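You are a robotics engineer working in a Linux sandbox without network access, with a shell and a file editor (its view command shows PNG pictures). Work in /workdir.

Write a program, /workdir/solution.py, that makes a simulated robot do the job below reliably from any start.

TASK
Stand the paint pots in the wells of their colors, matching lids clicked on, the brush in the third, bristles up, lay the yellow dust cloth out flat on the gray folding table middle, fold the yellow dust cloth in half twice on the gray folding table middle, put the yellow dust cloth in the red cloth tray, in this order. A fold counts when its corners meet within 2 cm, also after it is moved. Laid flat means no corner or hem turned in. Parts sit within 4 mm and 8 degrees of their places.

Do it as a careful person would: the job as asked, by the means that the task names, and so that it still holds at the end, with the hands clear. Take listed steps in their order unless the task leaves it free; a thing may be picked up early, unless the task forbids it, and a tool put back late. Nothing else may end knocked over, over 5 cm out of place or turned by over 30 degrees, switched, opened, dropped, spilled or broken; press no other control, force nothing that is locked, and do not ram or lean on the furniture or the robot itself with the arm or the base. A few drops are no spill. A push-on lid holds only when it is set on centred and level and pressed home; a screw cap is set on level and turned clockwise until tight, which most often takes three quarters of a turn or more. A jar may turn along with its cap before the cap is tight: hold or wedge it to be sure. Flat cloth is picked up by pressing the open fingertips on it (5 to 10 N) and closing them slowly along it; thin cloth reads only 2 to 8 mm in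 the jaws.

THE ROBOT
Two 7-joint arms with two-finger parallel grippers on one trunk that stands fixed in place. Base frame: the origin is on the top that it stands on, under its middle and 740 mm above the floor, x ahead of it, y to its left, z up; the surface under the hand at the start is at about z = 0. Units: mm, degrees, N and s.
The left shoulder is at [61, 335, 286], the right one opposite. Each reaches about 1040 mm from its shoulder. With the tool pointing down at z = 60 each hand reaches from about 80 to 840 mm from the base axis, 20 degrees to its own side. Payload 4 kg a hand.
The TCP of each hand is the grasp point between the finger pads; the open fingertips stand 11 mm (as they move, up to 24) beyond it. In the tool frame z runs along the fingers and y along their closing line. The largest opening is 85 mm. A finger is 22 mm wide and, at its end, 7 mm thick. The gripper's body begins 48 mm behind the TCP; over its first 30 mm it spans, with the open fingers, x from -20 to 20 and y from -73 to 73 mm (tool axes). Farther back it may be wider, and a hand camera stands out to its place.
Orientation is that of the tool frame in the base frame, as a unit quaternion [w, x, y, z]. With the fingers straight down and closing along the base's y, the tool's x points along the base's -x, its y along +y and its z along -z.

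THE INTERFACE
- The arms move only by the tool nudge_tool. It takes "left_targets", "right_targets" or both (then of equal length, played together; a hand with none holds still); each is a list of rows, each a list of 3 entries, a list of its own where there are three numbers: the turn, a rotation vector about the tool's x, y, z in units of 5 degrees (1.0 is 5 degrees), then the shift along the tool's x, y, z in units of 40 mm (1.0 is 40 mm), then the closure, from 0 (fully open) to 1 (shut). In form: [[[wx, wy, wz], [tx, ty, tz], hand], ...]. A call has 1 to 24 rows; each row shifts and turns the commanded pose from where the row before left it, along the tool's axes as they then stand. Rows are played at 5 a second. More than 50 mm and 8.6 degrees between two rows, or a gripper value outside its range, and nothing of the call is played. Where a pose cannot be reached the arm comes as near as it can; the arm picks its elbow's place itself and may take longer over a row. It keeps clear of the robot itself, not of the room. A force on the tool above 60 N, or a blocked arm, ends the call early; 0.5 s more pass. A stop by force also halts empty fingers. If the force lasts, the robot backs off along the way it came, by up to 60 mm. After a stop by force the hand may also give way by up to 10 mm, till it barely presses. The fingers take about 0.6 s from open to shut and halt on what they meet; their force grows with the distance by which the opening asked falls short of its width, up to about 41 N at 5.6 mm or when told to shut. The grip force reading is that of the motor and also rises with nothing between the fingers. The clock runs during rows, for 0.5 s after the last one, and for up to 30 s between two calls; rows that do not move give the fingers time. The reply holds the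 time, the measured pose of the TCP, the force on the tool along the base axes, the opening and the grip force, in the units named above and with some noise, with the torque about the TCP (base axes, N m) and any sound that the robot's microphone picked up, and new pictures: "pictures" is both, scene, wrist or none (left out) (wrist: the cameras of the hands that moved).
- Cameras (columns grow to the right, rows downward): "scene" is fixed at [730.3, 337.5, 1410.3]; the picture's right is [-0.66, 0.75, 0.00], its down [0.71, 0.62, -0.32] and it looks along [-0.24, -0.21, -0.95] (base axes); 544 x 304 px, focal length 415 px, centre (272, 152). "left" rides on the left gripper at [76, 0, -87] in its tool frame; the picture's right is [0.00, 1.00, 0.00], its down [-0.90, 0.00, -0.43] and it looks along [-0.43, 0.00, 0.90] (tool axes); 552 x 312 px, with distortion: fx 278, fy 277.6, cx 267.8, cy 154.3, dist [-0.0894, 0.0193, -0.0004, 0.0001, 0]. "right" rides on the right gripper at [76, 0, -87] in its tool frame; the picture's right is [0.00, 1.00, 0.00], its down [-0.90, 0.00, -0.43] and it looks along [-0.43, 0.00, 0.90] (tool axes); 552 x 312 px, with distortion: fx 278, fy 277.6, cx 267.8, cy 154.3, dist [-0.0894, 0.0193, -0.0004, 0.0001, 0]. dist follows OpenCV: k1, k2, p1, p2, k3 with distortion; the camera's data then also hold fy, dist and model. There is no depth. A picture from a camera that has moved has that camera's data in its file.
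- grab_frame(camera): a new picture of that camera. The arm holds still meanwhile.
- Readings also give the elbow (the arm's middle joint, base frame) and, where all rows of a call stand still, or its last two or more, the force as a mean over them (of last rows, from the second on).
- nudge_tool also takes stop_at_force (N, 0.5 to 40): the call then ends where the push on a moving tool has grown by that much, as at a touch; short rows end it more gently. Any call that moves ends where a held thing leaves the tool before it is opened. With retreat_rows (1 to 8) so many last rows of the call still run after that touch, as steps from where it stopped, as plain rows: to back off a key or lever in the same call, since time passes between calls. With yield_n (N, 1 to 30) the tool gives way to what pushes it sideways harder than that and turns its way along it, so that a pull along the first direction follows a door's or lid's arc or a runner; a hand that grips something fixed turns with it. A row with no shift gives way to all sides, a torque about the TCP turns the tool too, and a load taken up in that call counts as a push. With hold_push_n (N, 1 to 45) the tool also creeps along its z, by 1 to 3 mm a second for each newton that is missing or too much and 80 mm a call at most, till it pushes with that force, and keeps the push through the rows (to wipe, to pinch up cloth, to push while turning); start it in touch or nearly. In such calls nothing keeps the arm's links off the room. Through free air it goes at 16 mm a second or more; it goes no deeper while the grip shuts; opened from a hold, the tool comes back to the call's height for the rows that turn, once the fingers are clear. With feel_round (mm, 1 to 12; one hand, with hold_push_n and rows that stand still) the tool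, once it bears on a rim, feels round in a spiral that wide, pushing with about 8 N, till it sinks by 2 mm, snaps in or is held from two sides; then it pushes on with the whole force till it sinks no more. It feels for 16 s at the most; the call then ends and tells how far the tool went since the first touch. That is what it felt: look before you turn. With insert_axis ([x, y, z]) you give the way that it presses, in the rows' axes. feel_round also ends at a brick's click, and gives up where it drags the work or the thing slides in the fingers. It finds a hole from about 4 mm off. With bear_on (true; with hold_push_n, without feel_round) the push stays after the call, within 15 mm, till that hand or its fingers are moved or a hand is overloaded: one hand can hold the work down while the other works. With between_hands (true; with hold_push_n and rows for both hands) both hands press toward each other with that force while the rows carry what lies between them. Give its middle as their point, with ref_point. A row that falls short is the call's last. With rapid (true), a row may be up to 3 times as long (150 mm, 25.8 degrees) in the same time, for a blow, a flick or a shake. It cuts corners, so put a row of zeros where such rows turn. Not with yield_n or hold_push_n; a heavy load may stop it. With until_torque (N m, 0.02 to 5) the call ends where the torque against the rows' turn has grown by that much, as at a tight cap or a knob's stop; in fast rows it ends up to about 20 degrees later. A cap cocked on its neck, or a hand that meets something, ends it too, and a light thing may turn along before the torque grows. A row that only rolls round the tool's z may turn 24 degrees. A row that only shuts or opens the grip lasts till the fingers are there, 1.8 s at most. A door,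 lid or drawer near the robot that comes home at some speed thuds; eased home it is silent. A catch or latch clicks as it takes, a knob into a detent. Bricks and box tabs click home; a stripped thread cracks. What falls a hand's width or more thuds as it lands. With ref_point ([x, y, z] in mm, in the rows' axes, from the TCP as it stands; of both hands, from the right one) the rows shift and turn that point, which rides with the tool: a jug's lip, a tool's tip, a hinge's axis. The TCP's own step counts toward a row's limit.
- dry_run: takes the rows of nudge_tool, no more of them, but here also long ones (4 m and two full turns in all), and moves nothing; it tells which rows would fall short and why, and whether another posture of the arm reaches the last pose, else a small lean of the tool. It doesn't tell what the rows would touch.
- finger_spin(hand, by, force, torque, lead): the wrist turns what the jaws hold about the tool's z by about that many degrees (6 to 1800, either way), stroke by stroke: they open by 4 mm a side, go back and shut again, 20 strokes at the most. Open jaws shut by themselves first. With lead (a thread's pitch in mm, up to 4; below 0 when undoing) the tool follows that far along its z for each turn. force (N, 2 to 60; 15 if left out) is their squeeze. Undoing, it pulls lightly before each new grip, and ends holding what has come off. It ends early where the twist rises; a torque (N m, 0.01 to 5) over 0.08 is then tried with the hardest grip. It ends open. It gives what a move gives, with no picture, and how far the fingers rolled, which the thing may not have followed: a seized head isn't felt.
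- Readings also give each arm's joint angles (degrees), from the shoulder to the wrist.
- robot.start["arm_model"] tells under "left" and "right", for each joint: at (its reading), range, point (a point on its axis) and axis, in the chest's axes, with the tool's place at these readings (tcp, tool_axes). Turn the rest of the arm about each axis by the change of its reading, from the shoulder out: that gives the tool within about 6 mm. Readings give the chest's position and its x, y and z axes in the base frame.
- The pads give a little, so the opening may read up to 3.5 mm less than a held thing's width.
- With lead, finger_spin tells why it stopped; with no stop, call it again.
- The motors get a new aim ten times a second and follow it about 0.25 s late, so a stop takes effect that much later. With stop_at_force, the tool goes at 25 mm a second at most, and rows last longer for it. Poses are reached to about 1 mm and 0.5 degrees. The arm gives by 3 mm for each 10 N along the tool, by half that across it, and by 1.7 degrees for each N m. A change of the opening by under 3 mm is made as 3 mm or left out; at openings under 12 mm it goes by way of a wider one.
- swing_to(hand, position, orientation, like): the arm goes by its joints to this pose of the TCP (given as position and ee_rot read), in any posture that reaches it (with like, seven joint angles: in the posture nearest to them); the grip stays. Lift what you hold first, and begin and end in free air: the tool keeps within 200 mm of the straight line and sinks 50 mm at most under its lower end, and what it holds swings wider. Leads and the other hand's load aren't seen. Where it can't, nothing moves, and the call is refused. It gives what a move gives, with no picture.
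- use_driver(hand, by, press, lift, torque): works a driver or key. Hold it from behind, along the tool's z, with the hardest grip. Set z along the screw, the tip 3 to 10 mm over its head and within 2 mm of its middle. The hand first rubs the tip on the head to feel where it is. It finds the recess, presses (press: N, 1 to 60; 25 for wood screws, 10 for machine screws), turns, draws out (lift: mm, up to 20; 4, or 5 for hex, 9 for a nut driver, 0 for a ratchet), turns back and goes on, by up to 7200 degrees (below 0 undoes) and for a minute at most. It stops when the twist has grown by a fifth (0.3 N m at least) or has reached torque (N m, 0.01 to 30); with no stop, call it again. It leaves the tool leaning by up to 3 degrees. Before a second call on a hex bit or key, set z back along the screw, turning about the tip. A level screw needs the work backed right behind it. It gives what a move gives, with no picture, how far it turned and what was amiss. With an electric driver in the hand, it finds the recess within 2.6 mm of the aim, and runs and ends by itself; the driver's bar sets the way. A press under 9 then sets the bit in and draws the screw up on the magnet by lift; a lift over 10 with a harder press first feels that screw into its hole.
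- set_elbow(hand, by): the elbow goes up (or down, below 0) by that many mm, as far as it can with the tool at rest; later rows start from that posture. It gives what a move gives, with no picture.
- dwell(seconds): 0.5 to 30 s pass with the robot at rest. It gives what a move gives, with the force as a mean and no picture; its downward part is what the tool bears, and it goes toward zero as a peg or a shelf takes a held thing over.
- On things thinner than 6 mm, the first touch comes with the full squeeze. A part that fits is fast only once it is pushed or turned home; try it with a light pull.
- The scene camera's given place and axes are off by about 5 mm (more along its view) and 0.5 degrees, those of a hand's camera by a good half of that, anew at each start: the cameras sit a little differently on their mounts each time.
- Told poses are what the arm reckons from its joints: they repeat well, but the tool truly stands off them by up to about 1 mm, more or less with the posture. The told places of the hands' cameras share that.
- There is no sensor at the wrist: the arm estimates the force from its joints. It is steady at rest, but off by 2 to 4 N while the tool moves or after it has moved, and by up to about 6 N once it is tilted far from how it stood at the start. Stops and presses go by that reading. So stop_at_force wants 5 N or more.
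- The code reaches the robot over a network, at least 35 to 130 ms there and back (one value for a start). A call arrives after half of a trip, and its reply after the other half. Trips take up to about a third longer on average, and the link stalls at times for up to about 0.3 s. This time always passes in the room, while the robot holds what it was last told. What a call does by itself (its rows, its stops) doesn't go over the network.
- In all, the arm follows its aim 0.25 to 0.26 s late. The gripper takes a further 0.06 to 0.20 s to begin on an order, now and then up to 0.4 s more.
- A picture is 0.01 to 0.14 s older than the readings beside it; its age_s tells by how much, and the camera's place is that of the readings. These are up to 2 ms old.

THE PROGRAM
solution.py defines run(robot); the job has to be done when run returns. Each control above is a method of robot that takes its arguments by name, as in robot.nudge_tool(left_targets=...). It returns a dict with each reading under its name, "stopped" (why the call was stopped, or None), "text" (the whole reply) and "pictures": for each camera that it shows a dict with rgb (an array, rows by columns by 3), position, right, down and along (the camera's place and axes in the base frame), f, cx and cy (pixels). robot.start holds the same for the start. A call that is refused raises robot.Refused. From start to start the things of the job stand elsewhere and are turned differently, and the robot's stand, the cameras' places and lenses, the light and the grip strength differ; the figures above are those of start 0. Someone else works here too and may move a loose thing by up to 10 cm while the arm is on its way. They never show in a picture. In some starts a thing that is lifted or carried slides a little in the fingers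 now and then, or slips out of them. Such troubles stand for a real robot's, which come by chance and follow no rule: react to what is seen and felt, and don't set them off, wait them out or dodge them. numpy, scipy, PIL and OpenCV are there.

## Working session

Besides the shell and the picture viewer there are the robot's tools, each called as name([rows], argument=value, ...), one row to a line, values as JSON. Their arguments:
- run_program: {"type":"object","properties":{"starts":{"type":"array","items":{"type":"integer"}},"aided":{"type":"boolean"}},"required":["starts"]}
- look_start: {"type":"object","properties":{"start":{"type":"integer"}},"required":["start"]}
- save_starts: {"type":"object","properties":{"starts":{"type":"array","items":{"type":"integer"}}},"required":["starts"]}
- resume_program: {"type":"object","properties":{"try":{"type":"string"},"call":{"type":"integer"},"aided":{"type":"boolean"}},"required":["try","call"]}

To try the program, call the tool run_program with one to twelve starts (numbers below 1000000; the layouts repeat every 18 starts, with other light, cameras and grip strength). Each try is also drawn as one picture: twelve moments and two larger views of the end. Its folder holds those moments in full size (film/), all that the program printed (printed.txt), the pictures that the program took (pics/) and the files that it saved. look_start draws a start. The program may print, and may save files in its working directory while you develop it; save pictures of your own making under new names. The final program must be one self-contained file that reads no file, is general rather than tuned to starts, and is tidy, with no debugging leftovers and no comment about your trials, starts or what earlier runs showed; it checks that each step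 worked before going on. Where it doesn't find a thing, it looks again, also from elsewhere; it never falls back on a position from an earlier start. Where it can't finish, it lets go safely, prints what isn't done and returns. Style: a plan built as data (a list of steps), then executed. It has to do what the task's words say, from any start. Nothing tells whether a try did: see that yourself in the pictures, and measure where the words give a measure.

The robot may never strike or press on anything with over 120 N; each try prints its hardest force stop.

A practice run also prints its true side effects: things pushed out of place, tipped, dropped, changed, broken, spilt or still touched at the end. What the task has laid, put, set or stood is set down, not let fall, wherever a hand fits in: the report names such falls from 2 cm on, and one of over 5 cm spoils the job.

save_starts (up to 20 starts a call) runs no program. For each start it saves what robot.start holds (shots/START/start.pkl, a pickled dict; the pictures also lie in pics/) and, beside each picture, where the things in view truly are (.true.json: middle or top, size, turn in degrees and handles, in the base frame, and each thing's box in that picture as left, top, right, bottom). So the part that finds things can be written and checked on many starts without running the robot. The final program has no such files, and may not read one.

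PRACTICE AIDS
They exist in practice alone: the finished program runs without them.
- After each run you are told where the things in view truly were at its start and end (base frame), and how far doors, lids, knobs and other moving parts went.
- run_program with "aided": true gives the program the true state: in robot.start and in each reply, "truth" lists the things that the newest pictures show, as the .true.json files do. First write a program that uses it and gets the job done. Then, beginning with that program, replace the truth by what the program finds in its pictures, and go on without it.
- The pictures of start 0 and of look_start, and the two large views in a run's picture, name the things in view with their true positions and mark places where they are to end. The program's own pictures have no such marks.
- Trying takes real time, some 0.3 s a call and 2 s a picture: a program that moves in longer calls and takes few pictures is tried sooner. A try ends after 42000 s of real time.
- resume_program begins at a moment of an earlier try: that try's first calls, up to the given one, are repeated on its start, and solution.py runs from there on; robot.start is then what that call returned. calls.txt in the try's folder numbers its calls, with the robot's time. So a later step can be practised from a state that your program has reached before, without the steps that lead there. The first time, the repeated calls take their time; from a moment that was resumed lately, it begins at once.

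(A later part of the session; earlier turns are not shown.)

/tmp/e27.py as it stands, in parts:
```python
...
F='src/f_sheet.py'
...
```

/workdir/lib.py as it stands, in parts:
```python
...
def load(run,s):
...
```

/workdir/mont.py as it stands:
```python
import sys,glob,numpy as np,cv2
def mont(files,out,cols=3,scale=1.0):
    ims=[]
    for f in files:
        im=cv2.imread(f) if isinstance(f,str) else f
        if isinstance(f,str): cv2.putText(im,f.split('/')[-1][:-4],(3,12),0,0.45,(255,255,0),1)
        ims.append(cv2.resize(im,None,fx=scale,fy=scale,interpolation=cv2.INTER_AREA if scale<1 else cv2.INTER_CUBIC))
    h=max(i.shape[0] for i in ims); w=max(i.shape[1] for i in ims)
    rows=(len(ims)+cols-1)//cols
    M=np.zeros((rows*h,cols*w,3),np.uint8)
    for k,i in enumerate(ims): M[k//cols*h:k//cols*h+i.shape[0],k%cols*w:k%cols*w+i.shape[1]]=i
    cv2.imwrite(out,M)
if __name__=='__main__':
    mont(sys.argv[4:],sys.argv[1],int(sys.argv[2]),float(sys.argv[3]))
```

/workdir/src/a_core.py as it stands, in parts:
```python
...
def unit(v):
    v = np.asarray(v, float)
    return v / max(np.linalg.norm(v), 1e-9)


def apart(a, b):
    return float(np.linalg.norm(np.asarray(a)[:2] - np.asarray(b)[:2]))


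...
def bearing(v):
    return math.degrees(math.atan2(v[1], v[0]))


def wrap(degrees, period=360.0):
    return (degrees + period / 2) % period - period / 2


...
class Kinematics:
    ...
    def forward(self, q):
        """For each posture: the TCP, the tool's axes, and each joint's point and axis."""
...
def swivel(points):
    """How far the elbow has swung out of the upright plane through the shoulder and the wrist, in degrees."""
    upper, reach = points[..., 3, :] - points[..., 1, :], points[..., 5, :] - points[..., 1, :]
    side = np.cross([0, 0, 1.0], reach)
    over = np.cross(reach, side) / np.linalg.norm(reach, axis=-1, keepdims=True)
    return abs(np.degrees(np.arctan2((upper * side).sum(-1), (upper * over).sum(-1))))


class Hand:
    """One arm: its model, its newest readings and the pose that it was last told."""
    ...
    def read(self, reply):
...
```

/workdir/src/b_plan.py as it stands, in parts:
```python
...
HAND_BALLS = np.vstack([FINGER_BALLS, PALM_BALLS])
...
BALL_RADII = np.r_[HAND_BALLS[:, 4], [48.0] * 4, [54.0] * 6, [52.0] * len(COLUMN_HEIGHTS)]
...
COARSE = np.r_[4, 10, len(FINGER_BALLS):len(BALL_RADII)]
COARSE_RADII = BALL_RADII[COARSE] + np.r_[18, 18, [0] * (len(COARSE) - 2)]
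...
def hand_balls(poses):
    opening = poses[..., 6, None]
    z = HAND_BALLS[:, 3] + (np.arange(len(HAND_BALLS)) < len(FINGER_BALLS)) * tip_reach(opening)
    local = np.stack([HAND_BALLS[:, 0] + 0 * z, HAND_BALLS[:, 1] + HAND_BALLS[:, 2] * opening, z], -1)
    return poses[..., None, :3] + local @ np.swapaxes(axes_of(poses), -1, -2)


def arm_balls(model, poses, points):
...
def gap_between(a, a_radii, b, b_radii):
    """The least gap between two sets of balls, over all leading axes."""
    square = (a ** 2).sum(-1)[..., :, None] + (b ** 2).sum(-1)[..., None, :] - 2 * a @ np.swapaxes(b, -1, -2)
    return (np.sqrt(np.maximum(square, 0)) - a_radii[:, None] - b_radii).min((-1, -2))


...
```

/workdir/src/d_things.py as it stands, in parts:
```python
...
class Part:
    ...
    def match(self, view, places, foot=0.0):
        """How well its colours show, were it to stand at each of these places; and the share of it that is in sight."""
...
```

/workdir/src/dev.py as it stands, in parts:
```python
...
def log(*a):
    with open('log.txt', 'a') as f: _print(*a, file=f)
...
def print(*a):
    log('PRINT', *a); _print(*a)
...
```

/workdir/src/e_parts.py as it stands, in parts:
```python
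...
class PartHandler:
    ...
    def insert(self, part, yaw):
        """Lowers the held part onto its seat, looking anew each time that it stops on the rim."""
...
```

```bash
cd /workdir && cat src/a_core.py; cat lib.py; cat t_gap.py | head -40
```

```text
import contextlib
import dataclasses
import functools
import itertools
import math
import re

import cv2
import numpy as np
from scipy import ndimage, optimize
from scipy.spatial.transform import Rotation

FULL_OPEN = 85.0
CAMERA_TILT = 25.5
CAMERA_PLACE = np.array([76.0, 0.0, -87.0])
WRIST_TO_TCP = 309.5
GIVE = 0.3                      # mm that the arm gives along the tool for each newton
JOINT_GIVE = np.array([0.07, 0.075, 0.06, 0.05, 0, 0, 0])       # degrees that each joint gives for each N m


class Trouble(Exception):
    """A step cannot go on as planned."""


# ---------------------------------------------------------------- geometry
# A hand's pose is seven numbers: x, y, z of the TCP, the heading of the tool's x (the camera's side),
# the lean of the fingers toward the base's x and y, in degrees, and the opening.

def unit(v):
    v = np.asarray(v, float)
    return v / max(np.linalg.norm(v), 1e-9)


def apart(a, b):
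    return float(np.linalg.norm(np.asarray(a)[:2] - np.asarray(b)[:2]))


def heading(degrees):
    return np.array([math.cos(math.radians(degrees)), math.sin(math.radians(degrees))])


def bearing(v):
    return math.degrees(math.atan2(v[1], v[0]))


def wrap(degrees, period=360.0):
    return (degrees + period / 2) % period - period / 2


def across(v):
    return np.array([-v[1], v[0]])


def spun(v, degrees):
    """Vectors in the plane, turned anticlockwise."""
    c, s = heading(degrees)
    return np.asarray(v, float) @ np.array([[c, s], [-s, c]])


def pose(xy, z, yaw, lean=(0.0, 0.0), opening=FULL_OPEN):
    return np.array([xy[0], xy[1], z, yaw, lean[0], lean[1], opening], float)


def axes_of(p):
    """The tool's axes, as columns, for one pose or an array of poses."""
    flat = np.radians(np.reshape(p, (-1, 7))[:, 3:6])
    zero = np.zeros(len(flat))
    c, s = np.cos(flat[:, 0]), np.sin(flat[:, 0])
    upright = np.stack([c, s, zero, s, -c, zero, zero, zero, zero - 1], 1).reshape(-1, 3, 3)
    lean = Rotation.from_rotvec(np.c_[flat[:, 2], -flat[:, 1], zero]).as_matrix()
    return (lean @ upright).reshape(np.shape(p)[:-1] + (3, 3))


def pose_of(position, axes, near_yaw, opening):
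    z = axes[:, 2]
    lean = unit(z[:2]) * math.degrees(math.acos(np.clip(-z[2], -1, 1)))
    upright = Rotation.from_rotvec([-lean[1], lean[0], 0.0], degrees=True).as_matrix() @ axes
    return pose(position, position[2], near_yaw + wrap(bearing(upright[:, 0]) - near_yaw), lean, opening)


def moved(p, dxy=(0.0, 0.0), dz=0.0, opening=None):
    p = p + np.array([dxy[0], dxy[1], dz, 0, 0, 0, 0.0])
    if opening is not None:
        p[6] = opening
    return p


def tip_reach(opening):
    """How far the fingertips stand beyond the TCP at this opening."""
    return 24.0 - 0.935 * (56.94 - np.sqrt(57.15 ** 2 - (opening / 2 - 4.9) ** 2))


def tip_pose(xy, z, yaw, lean=(0.0, 0.0), opening=0.0):
    """The pose that puts the middle between the fingertips at this place."""
    return by_tips(pose(xy, z, yaw, lean, opening))


def by_tips(poses):
    """Poses given by the place of the fingertips, as poses of the TCP."""
    poses = np.array(poses)
    poses[..., :3] -= axes_of(poses)[..., 2] * tip_reach(poses[..., 6, None])
    return poses


def tip_of(p):
    return p[:3] + axes_of(p)[:, 2] * tip_reach(p[6])


def view_pose(xy, height, yaw, tilt=CAMERA_TILT, opening=FULL_OPEN):
    """The pose whose camera looks at this place from this height: straight down at the full tilt."""
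    p = pose(np.asarray(xy)[:2] + heading(yaw) * height * math.tan(math.radians(CAMERA_TILT - tilt)),
             height, yaw, heading(yaw) * tilt, opening)
    p[:3] -= axes_of(p) @ CAMERA_PLACE
    return p


def rows_between(a, b, step=45.0, angle=8.0):
    d = b - a
    tilt, lean = math.hypot(d[4], d[5]), max(math.hypot(a[4], a[5]), math.hypot(b[4], b[5]))
    return max(np.linalg.norm(d[:3]) / step, math.hypot(abs(d[3]) + tilt * lean / 120, tilt) / angle)


# ---------------------------------------------------------------- the arms

class Kinematics:
    """An arm's joints, worked for many postures at once."""

    def __init__(self, model, chest, chest_axes, sign):
        frame = np.array(chest_axes, float).T
        self.sign = sign
        self.rest = np.radians(model["at"])
        self.limits = np.array(model["range"], float)
        self.points = np.array(model["point"]) @ frame.T + chest
        self.axes = np.array([unit(a) for a in model["axis"]]) @ frame.T
        self.skews = np.array([np.cross(np.eye(3), a) for a in self.axes])
        self.tcp = frame @ model["tcp"] + chest
        self.tool = Rotation.from_matrix(frame @ np.array(model["tool_axes"]).T).as_matrix()
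        self.foot, self.shoulder = self.points[0], self.points[1]
        self.upper = np.linalg.norm(self.points[3] - self.points[1])
        self.fore = np.linalg.norm(self.points[5] - self.points[3])

    def forward(self, q):
        """For each posture: the TCP, the tool's axes, and each joint's point and axis."""
        rot, shift = np.tile(np.eye(3), (len(q), 1, 1)), np.zeros((len(q), 3))
        points, axes = np.empty((len(q), 7, 3)), np.empty((len(q), 7, 3))
        for i, skew in enumerate(self.skews):
            points[:, i], axes[:, i] = rot @ self.points[i] + shift, rot @ self.axes[i]
            angle = (q[:, i] - self.rest[i])[:, None, None]
            rot = rot @ (np.eye(3) + np.sin(angle) * skew + (1 - np.cos(angle)) * (skew @ skew))
            shift = points[:, i] - rot @ self.points[i]
        return rot @ self.tcp + shift, rot @ self.tool, points, axes

    def follow(self, q, poses, rounds=3):
        """The postures that the least joint motion reaches, their joints' points, and the misses in mm."""
        goal, q = axes_of(poses), q.copy()
        for left in range(rounds, -1, -1):
            tcp, tool, points, axes = self.forward(q)
            twist = np.cross(tool, goal, axis=1).sum(2) / 2
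            miss = np.c_[poses[:, :3] - tcp, 200 * twist]
            size = np.linalg.norm(miss, axis=1)
            if not left or size.max() < 1:
                return q, points, size
            jac = np.concatenate([np.cross(axes, tcp[:, None] - points), 200 * axes], 2)
            miss *= np.minimum(1, 120 / np.maximum(size, 1e-6))[:, None]
            q += (jac @ np.linalg.solve(jac.transpose(0, 2, 1) @ jac + 60 * np.eye(6), miss[..., None]))[..., 0]

    def upright(self, poses):
        """The postures with the elbow up that reach these poses."""
        z = axes_of(poses)[:, :, 2]
        arm = poses[:, :3] - WRIST_TO_TCP * z - self.shoulder
        span = np.clip(np.linalg.norm(arm, axis=1), abs(self.upper - self.fore) + 1, self.upper + self.fore - 1)
        azimuth = np.arctan2(arm[:, 1], arm[:, 0])
        lift = np.arctan2(np.hypot(arm[:, 0], arm[:, 1]), arm[:, 2]) - np.arccos(
            (self.upper ** 2 + span ** 2 - self.fore ** 2) / (2 * self.upper * span))
        bend = np.arccos((span ** 2 - self.upper ** 2 - self.fore ** 2) / (2 * self.upper * self.fore))
        pitch = np.arctan2(z[:, 0] * np.cos(azimuth) + z[:, 1] * np.sin(azimuth), z[:, 2]) % (2 * np.pi)
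        roll = -self.sign * (np.radians(poses[:, 3]) - azimuth)
        q = np.c_[-self.sign * azimuth, lift, 0 * lift, bend, 0 * lift, pitch - lift - bend, roll]
        return self.follow(q, poses, 12)[0]


def swivel(points):
    """How far the elbow has swung out of the upright plane through the shoulder and the wrist, in degrees."""
    upper, reach = points[..., 3, :] - points[..., 1, :], points[..., 5, :] - points[..., 1, :]
    side = np.cross([0, 0, 1.0], reach)
    over = np.cross(reach, side) / np.linalg.norm(reach, axis=-1, keepdims=True)
    return abs(np.degrees(np.arctan2((upper * side).sum(-1), (upper * over).sum(-1))))


class Hand:
    """One arm: its model, its newest readings and the pose that it was last told."""

    def __init__(self, side, start):
        self.side = side
        self.sign = 1 if side == "left" else -1
        self.model = Kinematics(start["arm_model"][side], np.array(start["chest position"]), start["chest axes"],
                                self.sign)
        self.read(start)
        self.aim = moved(self.pose, opening=FULL_OPEN)

    def read(self, reply):
        def get(name):
            return np.array(reply[f"{self.side}_{name}"], float)

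        w, x, y, z = get("ee_rot")
        self.joints = np.radians(get("joint angles"))
        self.swivel = float(swivel(self.model.forward(self.joints[None])[2])[0])
        self.force = get("wrist_force")
        self.opening = float(get("gripper_width"))
        rolled = self.joints.copy()
        rolled[[4, 6]] = 0
        axes = self.model.forward(rolled[None])[3][0]
        yaw = wrap(bearing(axes[5]) - 90) - self.sign * math.degrees(
            self.joints[6] + self.joints[4] * math.cos(self.joints[5]))
        self.pose = pose_of(get("position"), Rotation.from_quat([x, y, z, w]).as_matrix(), yaw, self.opening)

    def braced(self, force):
        """The aim that keeps the hand in its place, and level, while the arm gives under this push from below."""
        _, _, points, axes = self.model.forward(self.joints[None])
        levers = np.cross(axes[0], tip_of(self.pose) - points[0])
        turns = JOINT_GIVE * levers[:, 2] * force / 1000
        shift, tilt = np.radians(turns) @ levers, turns @ axes[0]
        return self.aim - (shift[0], shift[1], 0, 0, -tilt[1], tilt[0], 0)

    def outward(self, xy):
        """The heading from the shoulder to this place: the middle of the wrist's range there."""
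        return bearing(np.asarray(xy)[:2] - self.model.shoulder[:2])

    def yaws(self, xy, yaw, period=180.0):
        """The headings, whole periods from this one, that lie in the wrist's range at this place."""
        middle = self.outward(xy)
        first = middle + wrap(yaw - middle, period)
        count = int(180 / period) + 1
        return [first + k * period for k in range(-count, count + 1) if abs(first + k * period - middle) < 165]


class Path:
    """Rows for one hand or both, gathered before they are played."""

    def __init__(self, *hands):
        self.hands = hands
        self.rows = {hand: [hand.aim] for hand in hands}

    def ends(self):
        return [self.rows[hand][-1] for hand in self.hands]

    def to(self, *goals, speed=220.0, rows=1):
        """Straight on to one pose for each hand, at most at this speed in mm/s."""
        count = max([rows] + [math.ceil(rows_between(a, b, speed / 5) - 1e-6) for a, b in zip(self.ends(), goals)])
        for hand, start, goal in zip(self.hands, self.ends(), goals):
            self.rows[hand] += [start + (goal - start) * i / count for i in range(1, count + 1)]
        return self

    def through(self, keys, speed=220.0):
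        """On through a list of poses for each hand, without halting at them."""
        keys = np.array([np.vstack([start, way]) for start, way in zip(self.ends(), keys)])
        legs = [max(rows_between(a, b, speed / 5) for a, b in zip(keys[:, i], keys[:, i + 1])) + 1e-6
                for i in range(keys.shape[1] - 1)]
        marks = np.r_[0, np.cumsum(legs)]
        times = np.linspace(0, marks[-1], math.ceil(marks[-1]) + 1)[1:]
        for hand, way in zip(self.hands, keys):
            self.rows[hand] += list(np.array([np.interp(times, marks, column) for column in way.T]).T)
        return self

    def up(self, dz, **how):
        return self.to(*[moved(p, dz=dz) for p in self.ends()], **how)

    def grip(self, opening, rows=1):
        return self.to(*[moved(p, opening=opening) for p in self.ends()], rows=rows)

    def wait(self, rows):
        return self.to(*self.ends(), rows=rows)
import glob,pickle,numpy as np,cv2
from mont import mont
exec(''.join(open(f).read() for f in sorted(glob.glob('/workdir/src/[a-z]_*.py'))))
np.set_printoptions(precision=2,suppress=True,linewidth=200)
STARTS=(12,28,48,46,84,64,120,138,156,174,192,210)
def shots(run,s): return pickle.load(open(f'/workdir/runs/{run}_start{s}/shots.pkl','rb'))
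def gray_of(S):
    sh=S[0]; v=View(sh['pic'],85,np.zeros(6),np.ones(3)); g,_,ok=v.plan(0,(500,340),140,5); return np.median(sample(v.rgb,v.pixels(np.dstack([g,0*g[...,0]])))[ok],0)
def view_of(sh,gray,mount=np.zeros(6)): return View(sh['pic'],sh['opening'][sh['camera']],mount,gray)
def canvas(v,k=2,gain=110): return cv2.resize(np.clip(v.light[...,::-1]*gain,0,255).astype('u1'),None,fx=k,fy=k,interpolation=cv2.INTER_CUBIC)
def dots(im,px,col=(255,0,0),k=2,r=1):
    for p in np.reshape(px,(-1,2)): cv2.circle(im,tuple(np.round(((p+.5)*k-.5)*16).astype(int).tolist()),r*16,col,-1,cv2.LINE_AA,4)
def all_parts(): return [Pot('green paint pot','green'),Pot('cream paint pot','cream'),Lid('green pot lid','green'),Lid('cream pot lid','cream'),Brush('stubby touch-up brush','handle')]
def layout(n):
    import json; T={}
    for f in glob.glob(f'/workdir/shots/{n%18}/**/*.true.json',recursive=True):
        d=json.load(open(f)); d=d if isinstance(d,list) else d.get('things',d)
        for t in d: T[t['name']]=t
    return T
def sheet_img(sh,label='',half=230,res=1.15,C=None,extra=None):
    c=sh.centre; g=np.arange(-half,half,res); X,Y=np.meshgrid(c[0]-g,c[1]-g,indexing='ij'); v=sh.view
    im=np.clip(sample(v.light,v.pixels(np.dstack([X,Y,0*X+2])))[...,::-1]*140,0,255).astype('u1').copy()
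    to=lambda p:(int(round((c[1]-p[1]+half)/res)),int(round((c[0]-p[0]+half)/res)))
    for p in sh.outline[::5]: cv2.circle(im,to(p),0,(0,0,255),-1)
    for k,p in enumerate(C if C is not None else []): cv2.circle(im,to(p),2,(255,0,0),-1); cv2.putText(im,str(k),to(np.array(p[:2])+(-12,0)),0,.4,(255,255,255))
    cv2.putText(im,label,(3,12),0,.45,(255,255,0),1)
    return im,to
def load(run,s):
    out=[]
    with open(f'/workdir/runs/{run}_start{s}/shots.pk','rb') as f:
        while True:
            try: out.append(pickle.load(f))
            except EOFError: break
    for sh in out:
        if sh['gray'] is None and len(out)>1: sh['gray']=out[1]['gray']
    return out
def seen(sh): return View(sh['pic'],sh['opening'][sh['camera']],sh['mount'],sh['gray'])
def starts_of(run): return sorted(int(d.split('start')[1]) for d in glob.glob(f'/workdir/runs/{run}_start*') if d.split('start')[1].isdigit())
"""t_gap.py RUN..: model gaps at the logged joint angles"""
import sys,re,glob,pickle
import numpy as np, lib
from lib import *
out=[]
for run in sys.argv[1:]:
  for d in sorted(glob.glob(f'runs/{run}_start*')):
    s=int(d.split('start')[-1]); st=pickle.load(open(f'shots/{s%18}/start.pkl','rb')); H={h[0]:Hand(h,st) for h in ('left','right')}
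    Q={k:h.joints for k,h in H.items()}; P={k:h.pose for k,h in H.items()}; L=open(d+'/log.txt').read().split('\n'); ev=''; worst={}
    for i,l in enumerate(L):
        if l.startswith('EV') and ' pinch ' in l: ev=l.split()[1]+' '+' '.join(l.split('|')[0].split()[-11:])
        m=re.match(r'\[([\d.]+)\] (\S+)',l)
        if not m: continue
        j=i+1
        while j<len(L) and (k:=re.match(r'     ([lr]) (.*?) \| .*\| q (.*)',L[j])):
            Q[k[1]]=np.radians([float(v) for v in k[3].split()]); P[k[1]]=np.array([float(v) for v in k[2].split()]); j+=1
        hit='leant' in L[min(j,len(L)-1)]
        if j==i+1: continue
        B={}; sw={}; tg={}
        for k,h in H.items():
            pts=h.model.forward(Q[k][None])[2]; B[k]=arm_balls(h.model,P[k][None],pts)[0]; sw[k]=swivel(pts)[0]
            tg[k]=gap_between(B[k],BALL_RADII,TRUNK_BALLS[:,:3],TRUNK_BALLS[:,3])
        aa=gap_between(B['l'],BALL_RADII,B['r'],BALL_RADII); g=min(aa,*tg.values())
        if hit or g<28:
            line=f"{d[5:]} {m[1]} {m[2].replace('play_out<_outed<','')[:18]} trunk {tg['l']:.0f}/{tg['r']:.0f} arms {aa:.0f} sw {sw['l']:.0f}/{sw['r']:.0f} {'HIT' if hit else ''} | {ev}"
            if (ev not in worst or (g-100*hit)<worst[ev][0]): worst[ev]=(g-100*hit,line)
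    for g,line in worst.values(): print(line.replace('_start',':').replace(' span ',' s').replace(' cost ',' $'))
```

```bash
cd /workdir && python3 t_gap.py 028 | cut -c1-150; cat > /tmp/g1.py <<'EOF'
import sys; sys.path.insert(0,'/workdir')
from lib import *
def show(s,pl,ql,pr,qr):
    st=pickle.load(open(f'shots/{s%18}/start.pkl','rb')); H=[Hand(h,st) for h in ('left','right')]
    B=[];PT=[]
    for h,p,q in zip(H,(pl,pr),(ql,qr)):
        pts=h.model.forward(np.radians([q]))[2]; B.append(arm_balls(h.model,np.array([p]),pts)[0]); PT.append(pts[0]); print(h.side,'elbow',pts[0,3].round(),'wrist',pts[0,5].round(),'sw',swivel(pts).round())
    D=np.linalg.norm(B[0][:,None]-B[1],axis=2)-BALL_RADII[:,None]-BALL_RADII
    for k in np.argsort(D.ravel())[:4]:
        i,j=np.unravel_index(k,D.shape); print('  ',i,j,D[i,j].round(1),B[0][i].round(),B[1][j].round())
    print('  coarse',gap_between(B[0][COARSE],COARSE_RADII,B[1][COARSE],COARSE_RADII))
show(108,[360.3,239.6,118.9,-89.9,-1.7,-4.9,44.5],[-12,22,-30,125,9,36,66],[101.3,228.9,108.9,181.3,-6.1,1.4,43.6],[75,45,-13,79,4,56,95])
show(108,[361.3,237.6,22.6,-90.2,-1.1,-5.1,44.8],[-1,36,-17,131,18,15,60],[102.6,231.7,24.6,180.0,-6.7,0.5,44.8],[76,53,-11,80,3,48,95])
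show(105,[337.6,230.5,22.2,-90.2,-9.8,0.3,45.2],[3,38,-19,125,18,29,54],[90.6,224.7,25.1,-0.6,-6.3,2.4,44.5],[87,50,6,85,-16,44,-72])
show(109,[343.2,176.0,27.5,36.8,-3.9,-2.5,40.0],[18,35,-8,127,2,21,-64],[268.6,136.8,29.2,204.1,9.7,5.0,41.3],[66,44,-6,102,24,29,113])
show(109,[140.0,346.4,336.7,30.7,-15.8,5.7,4.5],[38,-23,19,120,7,99,-52],[25.2,223.9,336.0,43.8,-3.6,-2.1,1.9],[91,37,0,49,-4,96,-48])
EOF
python3 /tmp/g1.py
```

```text
028:100 329.8 go<travel<press trunk 230/125 arms 24 sw 3/10  | 258 2.9] rl o46 s242 $4 at [272 68] c-15
028:100 349.7 travel<see<g trunk 218/121 arms 5 sw 3/11  | 343 3.6] rl o85 s114 $3 at [272 68] c60
028:100 390.4 travel<see<g trunk 215/116 arms 21 sw 10/11  | 382 3.6] rl o85 s113 $3 at [272 68] c60
028:100 489.1 bear_down<press<pi trunk 12/209 arms 55 sw 6/4  | 426 o36 0@42 1@36 s235 $9 at [232 68] c105
028:100 820.2 travel<see<g trunk 230/149 arms 4 sw 9/5  | 784 o40 3@35 2@96 s191 $5 at [312 98] c90
028:100 923.4 travel<see<g trunk 230/148 arms -5 sw 3/5  | 900 o40 0@36 1@36 s243 $10 at [252 68] c90
028:100 1072.9 slide_jaws<set_dow trunk 25/230 arms 102 sw 20/6  | 1044 o36 1@35 0@32 s235 $11 at [292 68] c-105
028:100 1188.0 go<travel<press trunk 168/152 arms 26 sw 3/1  | 1112 2.3] rl o46 s244 $5 at [272 98] c-75
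028:101 187.8 hang trunk 230/185 arms -16 sw 7/11  | 184 o40 2@34 3@34 s243 $12 at [270 182] c-30
028:101 337.9 let_go trunk 230/166 arms 12 sw 12/11  | 327 3.7] rl o85 s134 $3 at [270 122] c45
028:101 557.4 press trunk 230/230 arms 27 sw 12/3  | 507 o40 3@132 1@75 s243 $11 at [290 152] c-105
028:101 565.9 hang trunk 230/230 arms -5 sw 10/1  | 563 o40 0@109 1@107 s225 $17 at [210 92] c-45
028:101 644.1 hang trunk 230/191 arms -21 sw 4/12  | 638 o40 2@101 3@35 s191 $18 at [290 152] c60
028:101 758.7 go<travel<press trunk 230/230 arms 22 sw 1/13  | 726 o40 3@103 0@70 s191 $23 at [330 212] c30
028:101 802.2 travel<see<g trunk 230/209 arms -5 sw 9/67  | 769 o40 0@109 3@46 s191 $10 at [290 122] c75
028:101 863.0 glide trunk 226/99 arms 21 sw 6/15  | 848 o40 2@104 0@16 s243 $12 at [250 152] c-30
028:101 930.8 glide trunk 23/230 arms 62 sw 17/2  | 908 o40 2@32 1@119 s243 $19 at [250 32] c-90
028:101 992.4 travel<see<g trunk 230/175 arms -1 sw 8/14  | 962 o40 3@58 2@32 s191 $12 at [310 122] c75
028:101 1070.9 go<travel<press trunk 230/134 arms 23 sw 9/15  | 1022 o40 2@35 1@32 s304 $23 at [290 212] c150
028:101 1162.6 bear_down<press<pi trunk 230/90 arms 9 sw 1/5  | 1084 2.3] rl o46 s239 $22 at [250 122] c60
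028:101 1179.6 glide trunk 230/179 arms 13 sw 18/7  | 1171 ] rl o85 s138 $14 at [250 152] c-15
028:103 253.1 go<travel<press trunk 230/156 arms 12 sw 6/46  | 198 o40 3@34 0@44 s243 $8 at [310 48] c30
028:103 270.9 hang trunk 230/214 arms -26 sw 0/8  | 265 o40 0@52 1@24 s191 $7 at [250 48] c75
028:103 333.3 hang trunk 230/230 arms -0 sw 6/7  | 330 o40 0@41 1@33 s243 $5 at [290 48] c90
028:103 431.0 travel<see<g trunk 230/159 arms 12 sw 13/5  | 396 o40 0@36 1@60 s191 $4 at [290 48] c75
028:103 509.3 press trunk 13/218 arms 86 sw 8/5  | 456 o40 3@31 0@34 s304 $6 at [310 48] c-45
028:103 594.1 travel<see<g trunk 230/141 arms 26 sw 11/5  | 570 o40 0@35 1@35 s243 $4 at [270 48] c90
028:103 812.0 bear_down<press<pi trunk 196/22 arms 32 sw 8/13  | 739 2.8] rl o46 s245 $4 at [250 18] c-15
028:103 848.7 bear_down<press<pi trunk 192/15 arms 19 sw 7/9  | 816 6.4] rl o85 s114 $2 at [270 18] c60
028:103 951.1 hang trunk 230/230 arms 15 sw 3/1  | 948 o40 3@29 1@79 s191 $7 at [270 48] c-45
028:103 1135.2 press trunk 196/20 arms 40 sw 8/10  | 1060 2.3] rl o46 s244 $4 at [250 18] c-15
028:104 176.0 go<travel<press trunk 166/150 arms 24 sw 1/1  | 
028:104 185.8 hang trunk 230/230 arms 15 sw 1/1  | 183 o40 3@33 0@49 s191 $12 at [230 70] c-45
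028:104 281.5 travel<see<g trunk 230/138 arms 8 sw 8/12  | 247 o40 2@35 3@35 s243 $9 at [230 100] c105
028:104 360.7 bear_down<press<pi trunk 230/23 arms 92 sw 5/7  | 310 o40 0@33 1@31 s243 $9 at [230 100] c-45
028:104 462.8 travel<see<g trunk 209/98 arms 22 sw 0/10  | 455 2.8] rl o85 s134 $2 at [222 70] c45
028:104 546.5 press trunk 176/45 arms 19 sw 1/7  | 500 3.6] rl o85 s132 $2 at [222 70] c45
028:104 588.9 travel<see<g trunk 230/155 arms -23 sw 1/7  | 552 o40 2@120 3@52 s191 $10 at [270 70] c75
028:104 624.8 hang trunk 230/168 arms 6 sw 10/3  | 617 o40 0@75 1@31 s191 $8 at [230 70] c-45
028:104 729.6 bear_down<press<pi trunk 230/28 arms 90 sw 0/12  | 674 o40 0@33 1@33 s243 $9 at [230 100] c-45
028:104 827.2 glide trunk 114/31 arms 24 sw 17/1  | 822 3.6] rl o85 s135 $2 at [222 70] c45
028:104 916.7 bear_down<press<pi trunk 129/20 arms 37 sw 5/5  | 870 r o36 3@89 s0 $1 at [240 100] c90
028:104 983.9 press trunk 230/190 arms 27 sw 16/10  | 920 o40 0@32 0@104 s191 $8 at [230 70] c-45
028:104 995.7 hang trunk 230/211 arms 4 sw 19/12  | 990 o40 0@36 1@45 s243 $12 at [230 70] c90
028:105 224.1 press trunk 182/11 arms 50 sw 3/6  | 
028:105 233.0 hang trunk 230/100 arms 18 sw 0/6  | 230 o40 2@33 3@33 s243 $14 at [210 120] c-45
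028:105 350.3 press trunk 230/14 arms 92 sw 8/11  | 295 o40 2@33 3@35 s243 $13 at [210 120] c-45
028:105 772.6 go<draw_near<trave trunk 230/203 arms 10 sw 1/21  | 712 o40 3@34 0@35 s304 $16 at [250 150] c-30
028:105 818.4 travel<see<g trunk 230/118 arms -3 sw 1/5  | 787 o40 0@34 1@21 s225 $19 at [210 90] c90
028:106 211.2 glide trunk 230/23 arms 147 sw 14/3  | 182 o40 2@35 3@21 s243 $10 at [230 132] c-45
028:106 325.9 go<travel<press trunk 230/129 arms 4 sw 6/5  | 262 o40 0@33 1@32 s243 $30 at [270 222] c150
028:106 338.9 hang trunk 230/122 arms 2 sw 2/7  | 335 o40 1@34 2@37 s304 $21 at [250 102] c-45
028:106 491.4 pat<smooth_corners trunk 230/81 arms 14 sw 8/10  | 421 o40 0@35 1@36 s243 $11 at [230 132] c-45
028:106 659.1 glide trunk 112/33 arms 22 sw 24/9  | 654 ] rl o85 s132 $2 at [220 72] c45
028:106 855.2 rise_to trunk 35/99 arms 14 sw 1/8  | 789 o40 0@99 3@34 s243 $18 at [250 72] c-105
028:106 858.5 hang trunk 144/201 arms 1 sw 1/1  | 855 o40 0@23 2@115 s191 $15 at [230 72] c-90
028:106 952.6 glide trunk 230/151 arms 8 sw 19/16 HIT | 929 o40 0@101 3@27 s191 $15 at [230 132] c-45
028:106 1009.4 hang trunk 202/230 arms 16 sw 0/13  | 1006 o40 3@28 2@31 s191 $14 at [250 42] c60
028:106 1115.7 bear_down<set_down trunk 22/221 arms 55 sw 27/3  | 1087 o40 1@34 0@60 s191 $10 at [250 42] c-105
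028:107 185.2 bear_down<press<pi trunk 175/8 arms 46 sw 6/10  | 
028:107 192.5 hang trunk 230/101 arms 3 sw 5/7  | 189 o40 2@33 3@35 s243 $11 at [228 100] c-60
028:107 633.5 travel<see<g trunk 230/179 arms -4 sw 10/4  | 607 o40 1@56 2@33 s243 $8 at [288 70] c60
028:107 687.9 travel<see<g trunk 230/230 arms -14 sw 16/64  | 655 o40 2@36 3@35 s243 $12 at [288 70] c60
028:107 940.9 hang trunk 166/230 arms 17 sw 5/2  | 935 o40 0@60 1@119 s213 $7 at [228 70] c-60
028:107 1018.1 travel<see<g trunk 230/198 arms -15 sw 30/18  | 993 o40 2@35 3@35 s243 $8 at [288 70] c60
028:108 170.3 hang trunk 230/218 arms 3 sw 1/1  | 167 o40 2@24 3@35 s243 $8 at [230 100] c-45
028:108 468.9 pat<press_crease<e trunk 28/230 arms 253 sw 2/4  | 408 2.9] lr o46 s236 $15 at [260 100] c-90
028:108 583.2 travel<see<g trunk 230/213 arms -20 sw 20/25  | 548 o36 3@35 1@35 s235 $14 at [270 40] c60
028:108 667.8 travel<see<g trunk 230/201 arms -6 sw 12/27  | 640 o40 0@35 2@11 s225 $8 at [250 100] c75
028:108 871.3 travel<see<g trunk 230/179 arms -17 sw 11/6  | 836 o40 0@39 1@36 s243 $20 at [250 10] c60
028:108 937.5 set_down trunk 230/148 arms -1 sw 12/10 HIT | 918 o40 0@35 1@35 s225 $11 at [230 100] c90
028:108 1001.3 glide trunk 8/155 arms 48 sw 35/15  | 973 o40 2@35 3@34 s225 $11 at [230 100] c-60
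028:109 203.8 glide trunk 230/26 arms 147 sw 14/2  | 178 o40 2@34 3@35 s243 $11 at [230 130] c-45
028:109 343.2 travel<see<g trunk 186/95 arms 23 sw 5/4  | 336 3.5] rl o85 s114 $3 at [220 40] c45
028:109 388.4 travel<see<g trunk 188/93 arms 21 sw 5/5  | 380 3.5] rl o85 s111 $3 at [220 40] c45
028:109 458.3 set_down trunk 24/226 arms 39 sw 1/6  | 423 o36 3@32 1@28 s235 $22 at [250 70] c-105
028:109 557.1 go<travel<press trunk 200/98 arms 23 sw 5/25  | 486 2.9] rl o46 s242 $5 at [240 70] c-15
028:109 577.0 glide trunk 114/19 arms 31 sw 23/2  | 572 3.5] rl o85 s114 $3 at [220 40] c45
028:109 752.0 glide trunk 230/106 arms 6 sw 0/0  | 737 o40 1@34 2@48 s191 $12 at [230 130] c-45
028:109 833.5 set_down trunk 12/209 arms 28 sw 10/6  | 807 o40 0@34 1@35 s225 $17 at [250 70] c-105
028:109 936.5 go<travel<press trunk 198/98 arms 27 sw 2/14  | 865 2.4] rl o46 s242 $5 at [240 70] c-15
028:109 953.5 glide trunk 113/19 arms 28 sw 19/9  | 949 3.5] rl o85 s113 $3 at [220 40] c45
028:109 1128.6 go<travel<look trunk 230/140 arms 9 sw 6/18  | 1108 o40 0@7 3@58 s173 $11 at [250 70] c75
028:109 1197.8 glide trunk 230/115 arms 22 sw 16/1 HIT | 1182 o40 0@38 3@59 s191 $17 at [230 130] c-45
028:97 207.8 go<travel<press trunk 230/150 arms 24 sw 9/0  | 
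028:97 219.6 hang trunk 230/230 arms 20 sw 13/5  | 216 o40 2@32 3@35 s173 $12 at [250 120] c-45
028:97 300.3 glide trunk 27/224 arms 167 sw 12/0  | 282 o40 3@37 0@34 s304 $16 at [250 120] c45
028:97 367.6 slide_jaws<set_dow trunk 230/117 arms 16 sw 9/3  | 343 o40 0@32 1@15 s243 $17 at [270 60] c90
028:97 408.9 glide trunk 230/96 arms 17 sw 7/9  | 398 o40 2@31 3@34 s243 $9 at [230 120] c-45
028:97 548.0 glide trunk 128/59 arms 23 sw 21/8  | 541 5.3] rl o85 s134 $3 at [240 90] c45
028:97 749.1 glide trunk 230/101 arms 23 sw 8/6  | 729 o40 3@33 0@49 s191 $10 at [250 120] c-45
028:97 1012.9 go<travel<press trunk 220/149 arms 0 sw 22/33  | 939 2.8] rl o46 s243 $5 at [280 150] c-15
028:97 1032.3 glide trunk 128/59 arms 9 sw 3/9  | 1027 4.7] rl o85 s135 $3 at [240 90] c45
028:98 172.3 bear_down<press<pi trunk 159/18 arms 30 sw 1/2  | 
028:98 179.6 hang trunk 230/161 arms 1 sw 0/1  | 177 o40 2@35 3@34 s243 $9 at [230 102] c-45
028:98 340.8 pat trunk 230/186 arms 21 sw 13/13  | 289 o40 2@34 3@34 s243 $9 at [230 102] c-45
028:98 446.1 go<travel<press trunk 199/97 arms 26 sw 2/27  | 376 2.8] rl o46 s245 $5 at [240 72] c-15
028:98 462.3 glide trunk 115/21 arms 28 sw 19/13  | 458 3.7] rl o85 s114 $3 at [220 42] c45
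028:98 652.7 travel<see<g trunk 230/138 arms 26 sw 11/4  | 624 o40 1@35 2@37 s228 $8 at [250 42] c90
028:98 727.7 travel<see<g trunk 230/224 arms -12 sw 7/64  | 697 o40 1@38 2@66 s191 $7 at [250 102] c75
028:98 808.4 bear_down<press<pi trunk 14/182 arms 123 sw 5/4  | 760 o40 3@34 0@35 s286 $21 at [270 102] c-30
028:98 834.3 bear_down<set_down trunk 16/230 arms 113 sw 2/0  | 812 o40 2@33 3@36 s225 $11 at [270 72] c-90
028:98 962.6 glide trunk 116/21 arms 27 sw 18/9  | 954 ] rl o85 s115 $3 at [220 42] c45
028:99 196.4 press trunk 173/9 arms 25 sw 3/2  | 
028:99 205.7 hang trunk 230/139 arms 1 sw 3/1  | 202 o40 2@34 3@33 s243 $17 at [230 80] c-45
028:99 357.5 press trunk 230/13 arms 90 sw 1/7  | 303 o40 2@34 3@35 s243 $12 at [230 80] c-45
028:99 438.9 go<travel<press trunk 192/78 arms 22 sw 5/30  | 367 2.7] rl o46 s242 $5 at [230 80] c-15
028:99 465.9 let_go trunk 208/112 arms 23 sw 8/7  | 454 3.4] rl o85 s134 $2 at [210 -10] c60
028:99 720.1 hang trunk 230/230 arms 9 sw 1/5  | 717 o40 0@33 1@41 s191 $11 at [250 -10] c60
028:99 841.6 bear_down<press<pi trunk 230/20 arms 81 sw 10/8  | 778 o40 3@32 0@35 s304 $13 at [250 20] c0
028:99 920.9 go<travel<press trunk 181/61 arms 20 sw 15/31  | 850 2.7] rl o46 s240 $5 at [230 20] c-30
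028:99 965.0 look<see<g trunk 71/230 arms 23 sw 4/10  | 938 3.4] rl o85 s133 $3 at [210 -10] c60
028:99 1042.1 glide trunk 198/230 arms 18 sw 14/10  | 1033 l o36 1@85 s0 $1 at [260 50] c60
028:99 1080.4 hang trunk 230/230 arms 25 sw 3/11  | 1077 o40 0@35 1@35 s243 $15 at [250 -40] c60
left elbow [210. 368. 677.] wrist [371. 265. 428.] sw [12.]
right elbow [142. -45. 584.] wrist [135. 220. 415.] sw [10.]
   35 13 -0.9 [ 60. 330. 180.] [108. 274. 178.]
   34 11 10.4 [ 60. 330. 130.] [103. 266. 136.]
   34 13 13.3 [ 60. 330. 130.] [108. 274. 178.]
   36 13 15.8 [ 60. 330. 230.] [108. 274. 178.]
  coarse -0.8773436831551038
left elbow [306. 340. 627.] wrist [368. 265. 328.] sw [11.]
right elbow [147.  -6. 540.] wrist [138. 229. 331.] sw [10.]
   33 13 -0.8 [ 60. 330.  80.] [111. 278.  93.]
   31 19 7.0 [ 97. 336. 337.] [139. 229. 332.]
   34 13 7.3 [ 60. 330. 130.] [111. 278.  93.]
   32 11 11.3 [ 60. 330.  30.] [106. 270.  51.]
  coarse -0.8801096928883254
left elbow [318. 322. 619.] wrist [392. 228. 328.] sw [12.]
right elbow [ 82.  -8. 556.] wrist [120. 212. 334.] sw [4.]
   33 12 -0.5 [ 60. 330.  80.] [ 99. 269.  95.]
   34 12 6.3 [ 60. 330. 130.] [ 99. 269.  95.]
   32 5 12.4 [ 60. 330.  30.] [ 94. 262.  53.]
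   33 5 13.8 [ 60. 330.  80.] [ 94. 262.  53.]
  coarse -0.46447461326836503
left elbow [290. 261. 631.] wrist [367. 192. 334.] sw [5.]
right elbow [184. -66. 589.] wrist [219. 109. 330.] sw [5.]
   15 15 27.3 [351. 181. 142.] [249. 127. 142.]
   16 16 35.4 [354. 183. 187.] [242. 123. 186.]
   16 15 37.1 [354. 183. 187.] [249. 127. 142.]
   15 16 41.5 [351. 181. 142.] [242. 123. 186.]
  coarse 22.53635194212376
left elbow [-65. 435. 674.] wrist [223. 315. 631.] sw [16.]
right elbow [ 61. -77. 622.] wrist [ 49. 237. 644.] sw [1.]
   30 20 21.5 [ 22. 366. 410.] [ 87. 281. 427.]
   15 20 24.5 [171. 335. 447.] [ 87. 281. 427.]
   31 20 28.9 [ 44. 349. 344.] [ 87. 281. 427.]
   14 20 33.9 [160. 339. 409.] [ 87. 281. 427.]
  coarse 21.531597575649712
```

```bash
cd /workdir && cat > t_hh.py <<'EOF'
"""t_hh.py RUN..: hand-hand gaps (model) against repulsive forces"""
import sys,re,glob,pickle
import numpy as np, lib
from lib import *
rows=[]
for run in sys.argv[1:]:
  for d in sorted(glob.glob(f'runs/{run}_start*')):
    L=open(d+'/log.txt').read().split('\n')
    for i,l in enumerate(L):
        m=re.match(r'\[([\d.]+)\] (\S+)',l)
        if not m: continue
        ks=[re.match(r'     ([lr]) (.*?) \| err (.*?) \| F (.*?) \| T (.*?) \| q (.*)',x) for x in L[i+1:i+3]]
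        if not all(ks) or len(ks)<2: continue
        f=lambda s:np.array([float(v) for v in s.split()])
        P=[f(k[2]) for k in ks]; F=[f(k[4]) for k in ks]; T=[f(k[5]) for k in ks]
        B=[hand_balls(p) for p in P]; R=HAND_BALLS[:,4]
        D=np.linalg.norm(B[0][:,None]-B[1],axis=2)-R[:,None]-R; a,b=np.unravel_index(D.argmin(),D.shape)
        u=unit((P[0]-P[1])[:2]); rep=(F[0]-F[1])[:2]@u/2
        if D.min()<32: rows.append((D.min(),rep,f"{d[5:].replace('_start',':')} {m[1]} {m[2].replace('play_out<_outed<','')[:10]} gap {D.min():.0f} balls {a},{b} d {apart(P[0],P[1]):.0f} yaw {wrap(P[0][3]-bearing(-u)):.0f},{wrap(P[1][3]-bearing(u)):.0f} rep {rep:.1f} T {np.linalg.norm(T[0]):.1f} {np.linalg.norm(T[1]):.1f} err {np.abs(f(ks[0][3])).max():.0f} {np.abs(f(ks[1][3])).max():.0f}"))
rows.sort()
print(len(rows))
for g,rep,s in rows:
    if g<2 or rep>5: print(s)
EOF
python3 t_hh.py 026 027 028 | head -70
```

```text
445
026:75 647.0 glide gap -18 balls 20,15 d 127 yaw -5,171 rep -0.9 T 0.8 1.1 err 26 21
026:75 648.6 set_down gap -16 balls 20,15 d 131 yaw -3,176 rep -6.7 T 0.4 0.9 err 23 6
026:75 642.6 glide gap -14 balls 20,15 d 131 yaw -8,174 rep -2.1 T 3.3 2.6 err 6 4
028:101 565.9 hang gap -5 balls 20,13 d 151 yaw -19,117 rep -2.6 T 0.5 0.3 err 2 2
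026:74 624.3 glide gap -4 balls 20,15 d 159 yaw 0,-179 rep -6.4 T 0.2 0.4 err 2 2
026:55 594.2 hang gap -2 balls 15,20 d 125 yaw 145,25 rep -1.2 T 0.2 0.4 err 41 42
027:85 191.7 hang gap -2 balls 20,15 d 135 yaw -25,-165 rep 0.0 T 0.3 0.3 err 2 1
026:55 595.2 hang gap -0 balls 15,20 d 126 yaw 152,24 rep 16.0 T 1.8 1.6 err 5 5
028:103 333.3 hang gap -0 balls 15,20 d 143 yaw 158,18 rep 0.1 T 0.2 0.2 err 1 1
028:101 771.7 hang gap 0 balls 15,20 d 145 yaw 166,12 rep 4.4 T 1.0 0.5 err 4 1
026:80 204.8 hang gap 1 balls 20,15 d 145 yaw -19,-151 rep -0.5 T 0.1 0.3 err 1 1
028:98 179.6 hang gap 1 balls 20,15 d 144 yaw -21,-152 rep 0.1 T 0.2 0.2 err 2 2
028:106 858.5 hang gap 1 balls 20,15 d 139 yaw -15,-164 rep 13.8 T 1.7 2.0 err 2 4
026:74 616.1 hang gap 1 balls 20,15 d 155 yaw 6,175 rep -0.1 T 0.2 0.4 err 1 2
028:103 270.9 hang gap 2 balls 19,19 d 108 yaw 149,-166 rep -5.2 T 0.3 0.1 err 2 3
028:109 1079.7 go<travel< gap 25 balls 15,15 d 80 yaw 170,156 rep 12.6 T 2.6 2.8 err 8 13
028:109 1106.6 slide_jaws gap 27 balls 15,15 d 86 yaw -170,177 rep 16.4 T 2.0 1.7 err 4 3
028:109 1104.4 bear_down< gap 27 balls 15,15 d 85 yaw -172,176 rep 17.4 T 1.8 2.0 err 1 4
028:109 1101.5 press gap 27 balls 15,15 d 85 yaw -175,173 rep 13.0 T 1.6 1.7 err 4 4
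028:109 1098.5 go<swing_r gap 27 balls 15,15 d 83 yaw -176,171 rep 10.5 T 1.5 1.3 err 4 4
028:109 1108.1 rise_to gap 27 balls 15,15 d 85 yaw -170,177 rep 17.6 T 1.9 1.8 err 2 1
028:109 1103.0 press gap 27 balls 15,15 d 84 yaw -171,176 rep 17.8 T 1.8 2.1 err 3 3
```

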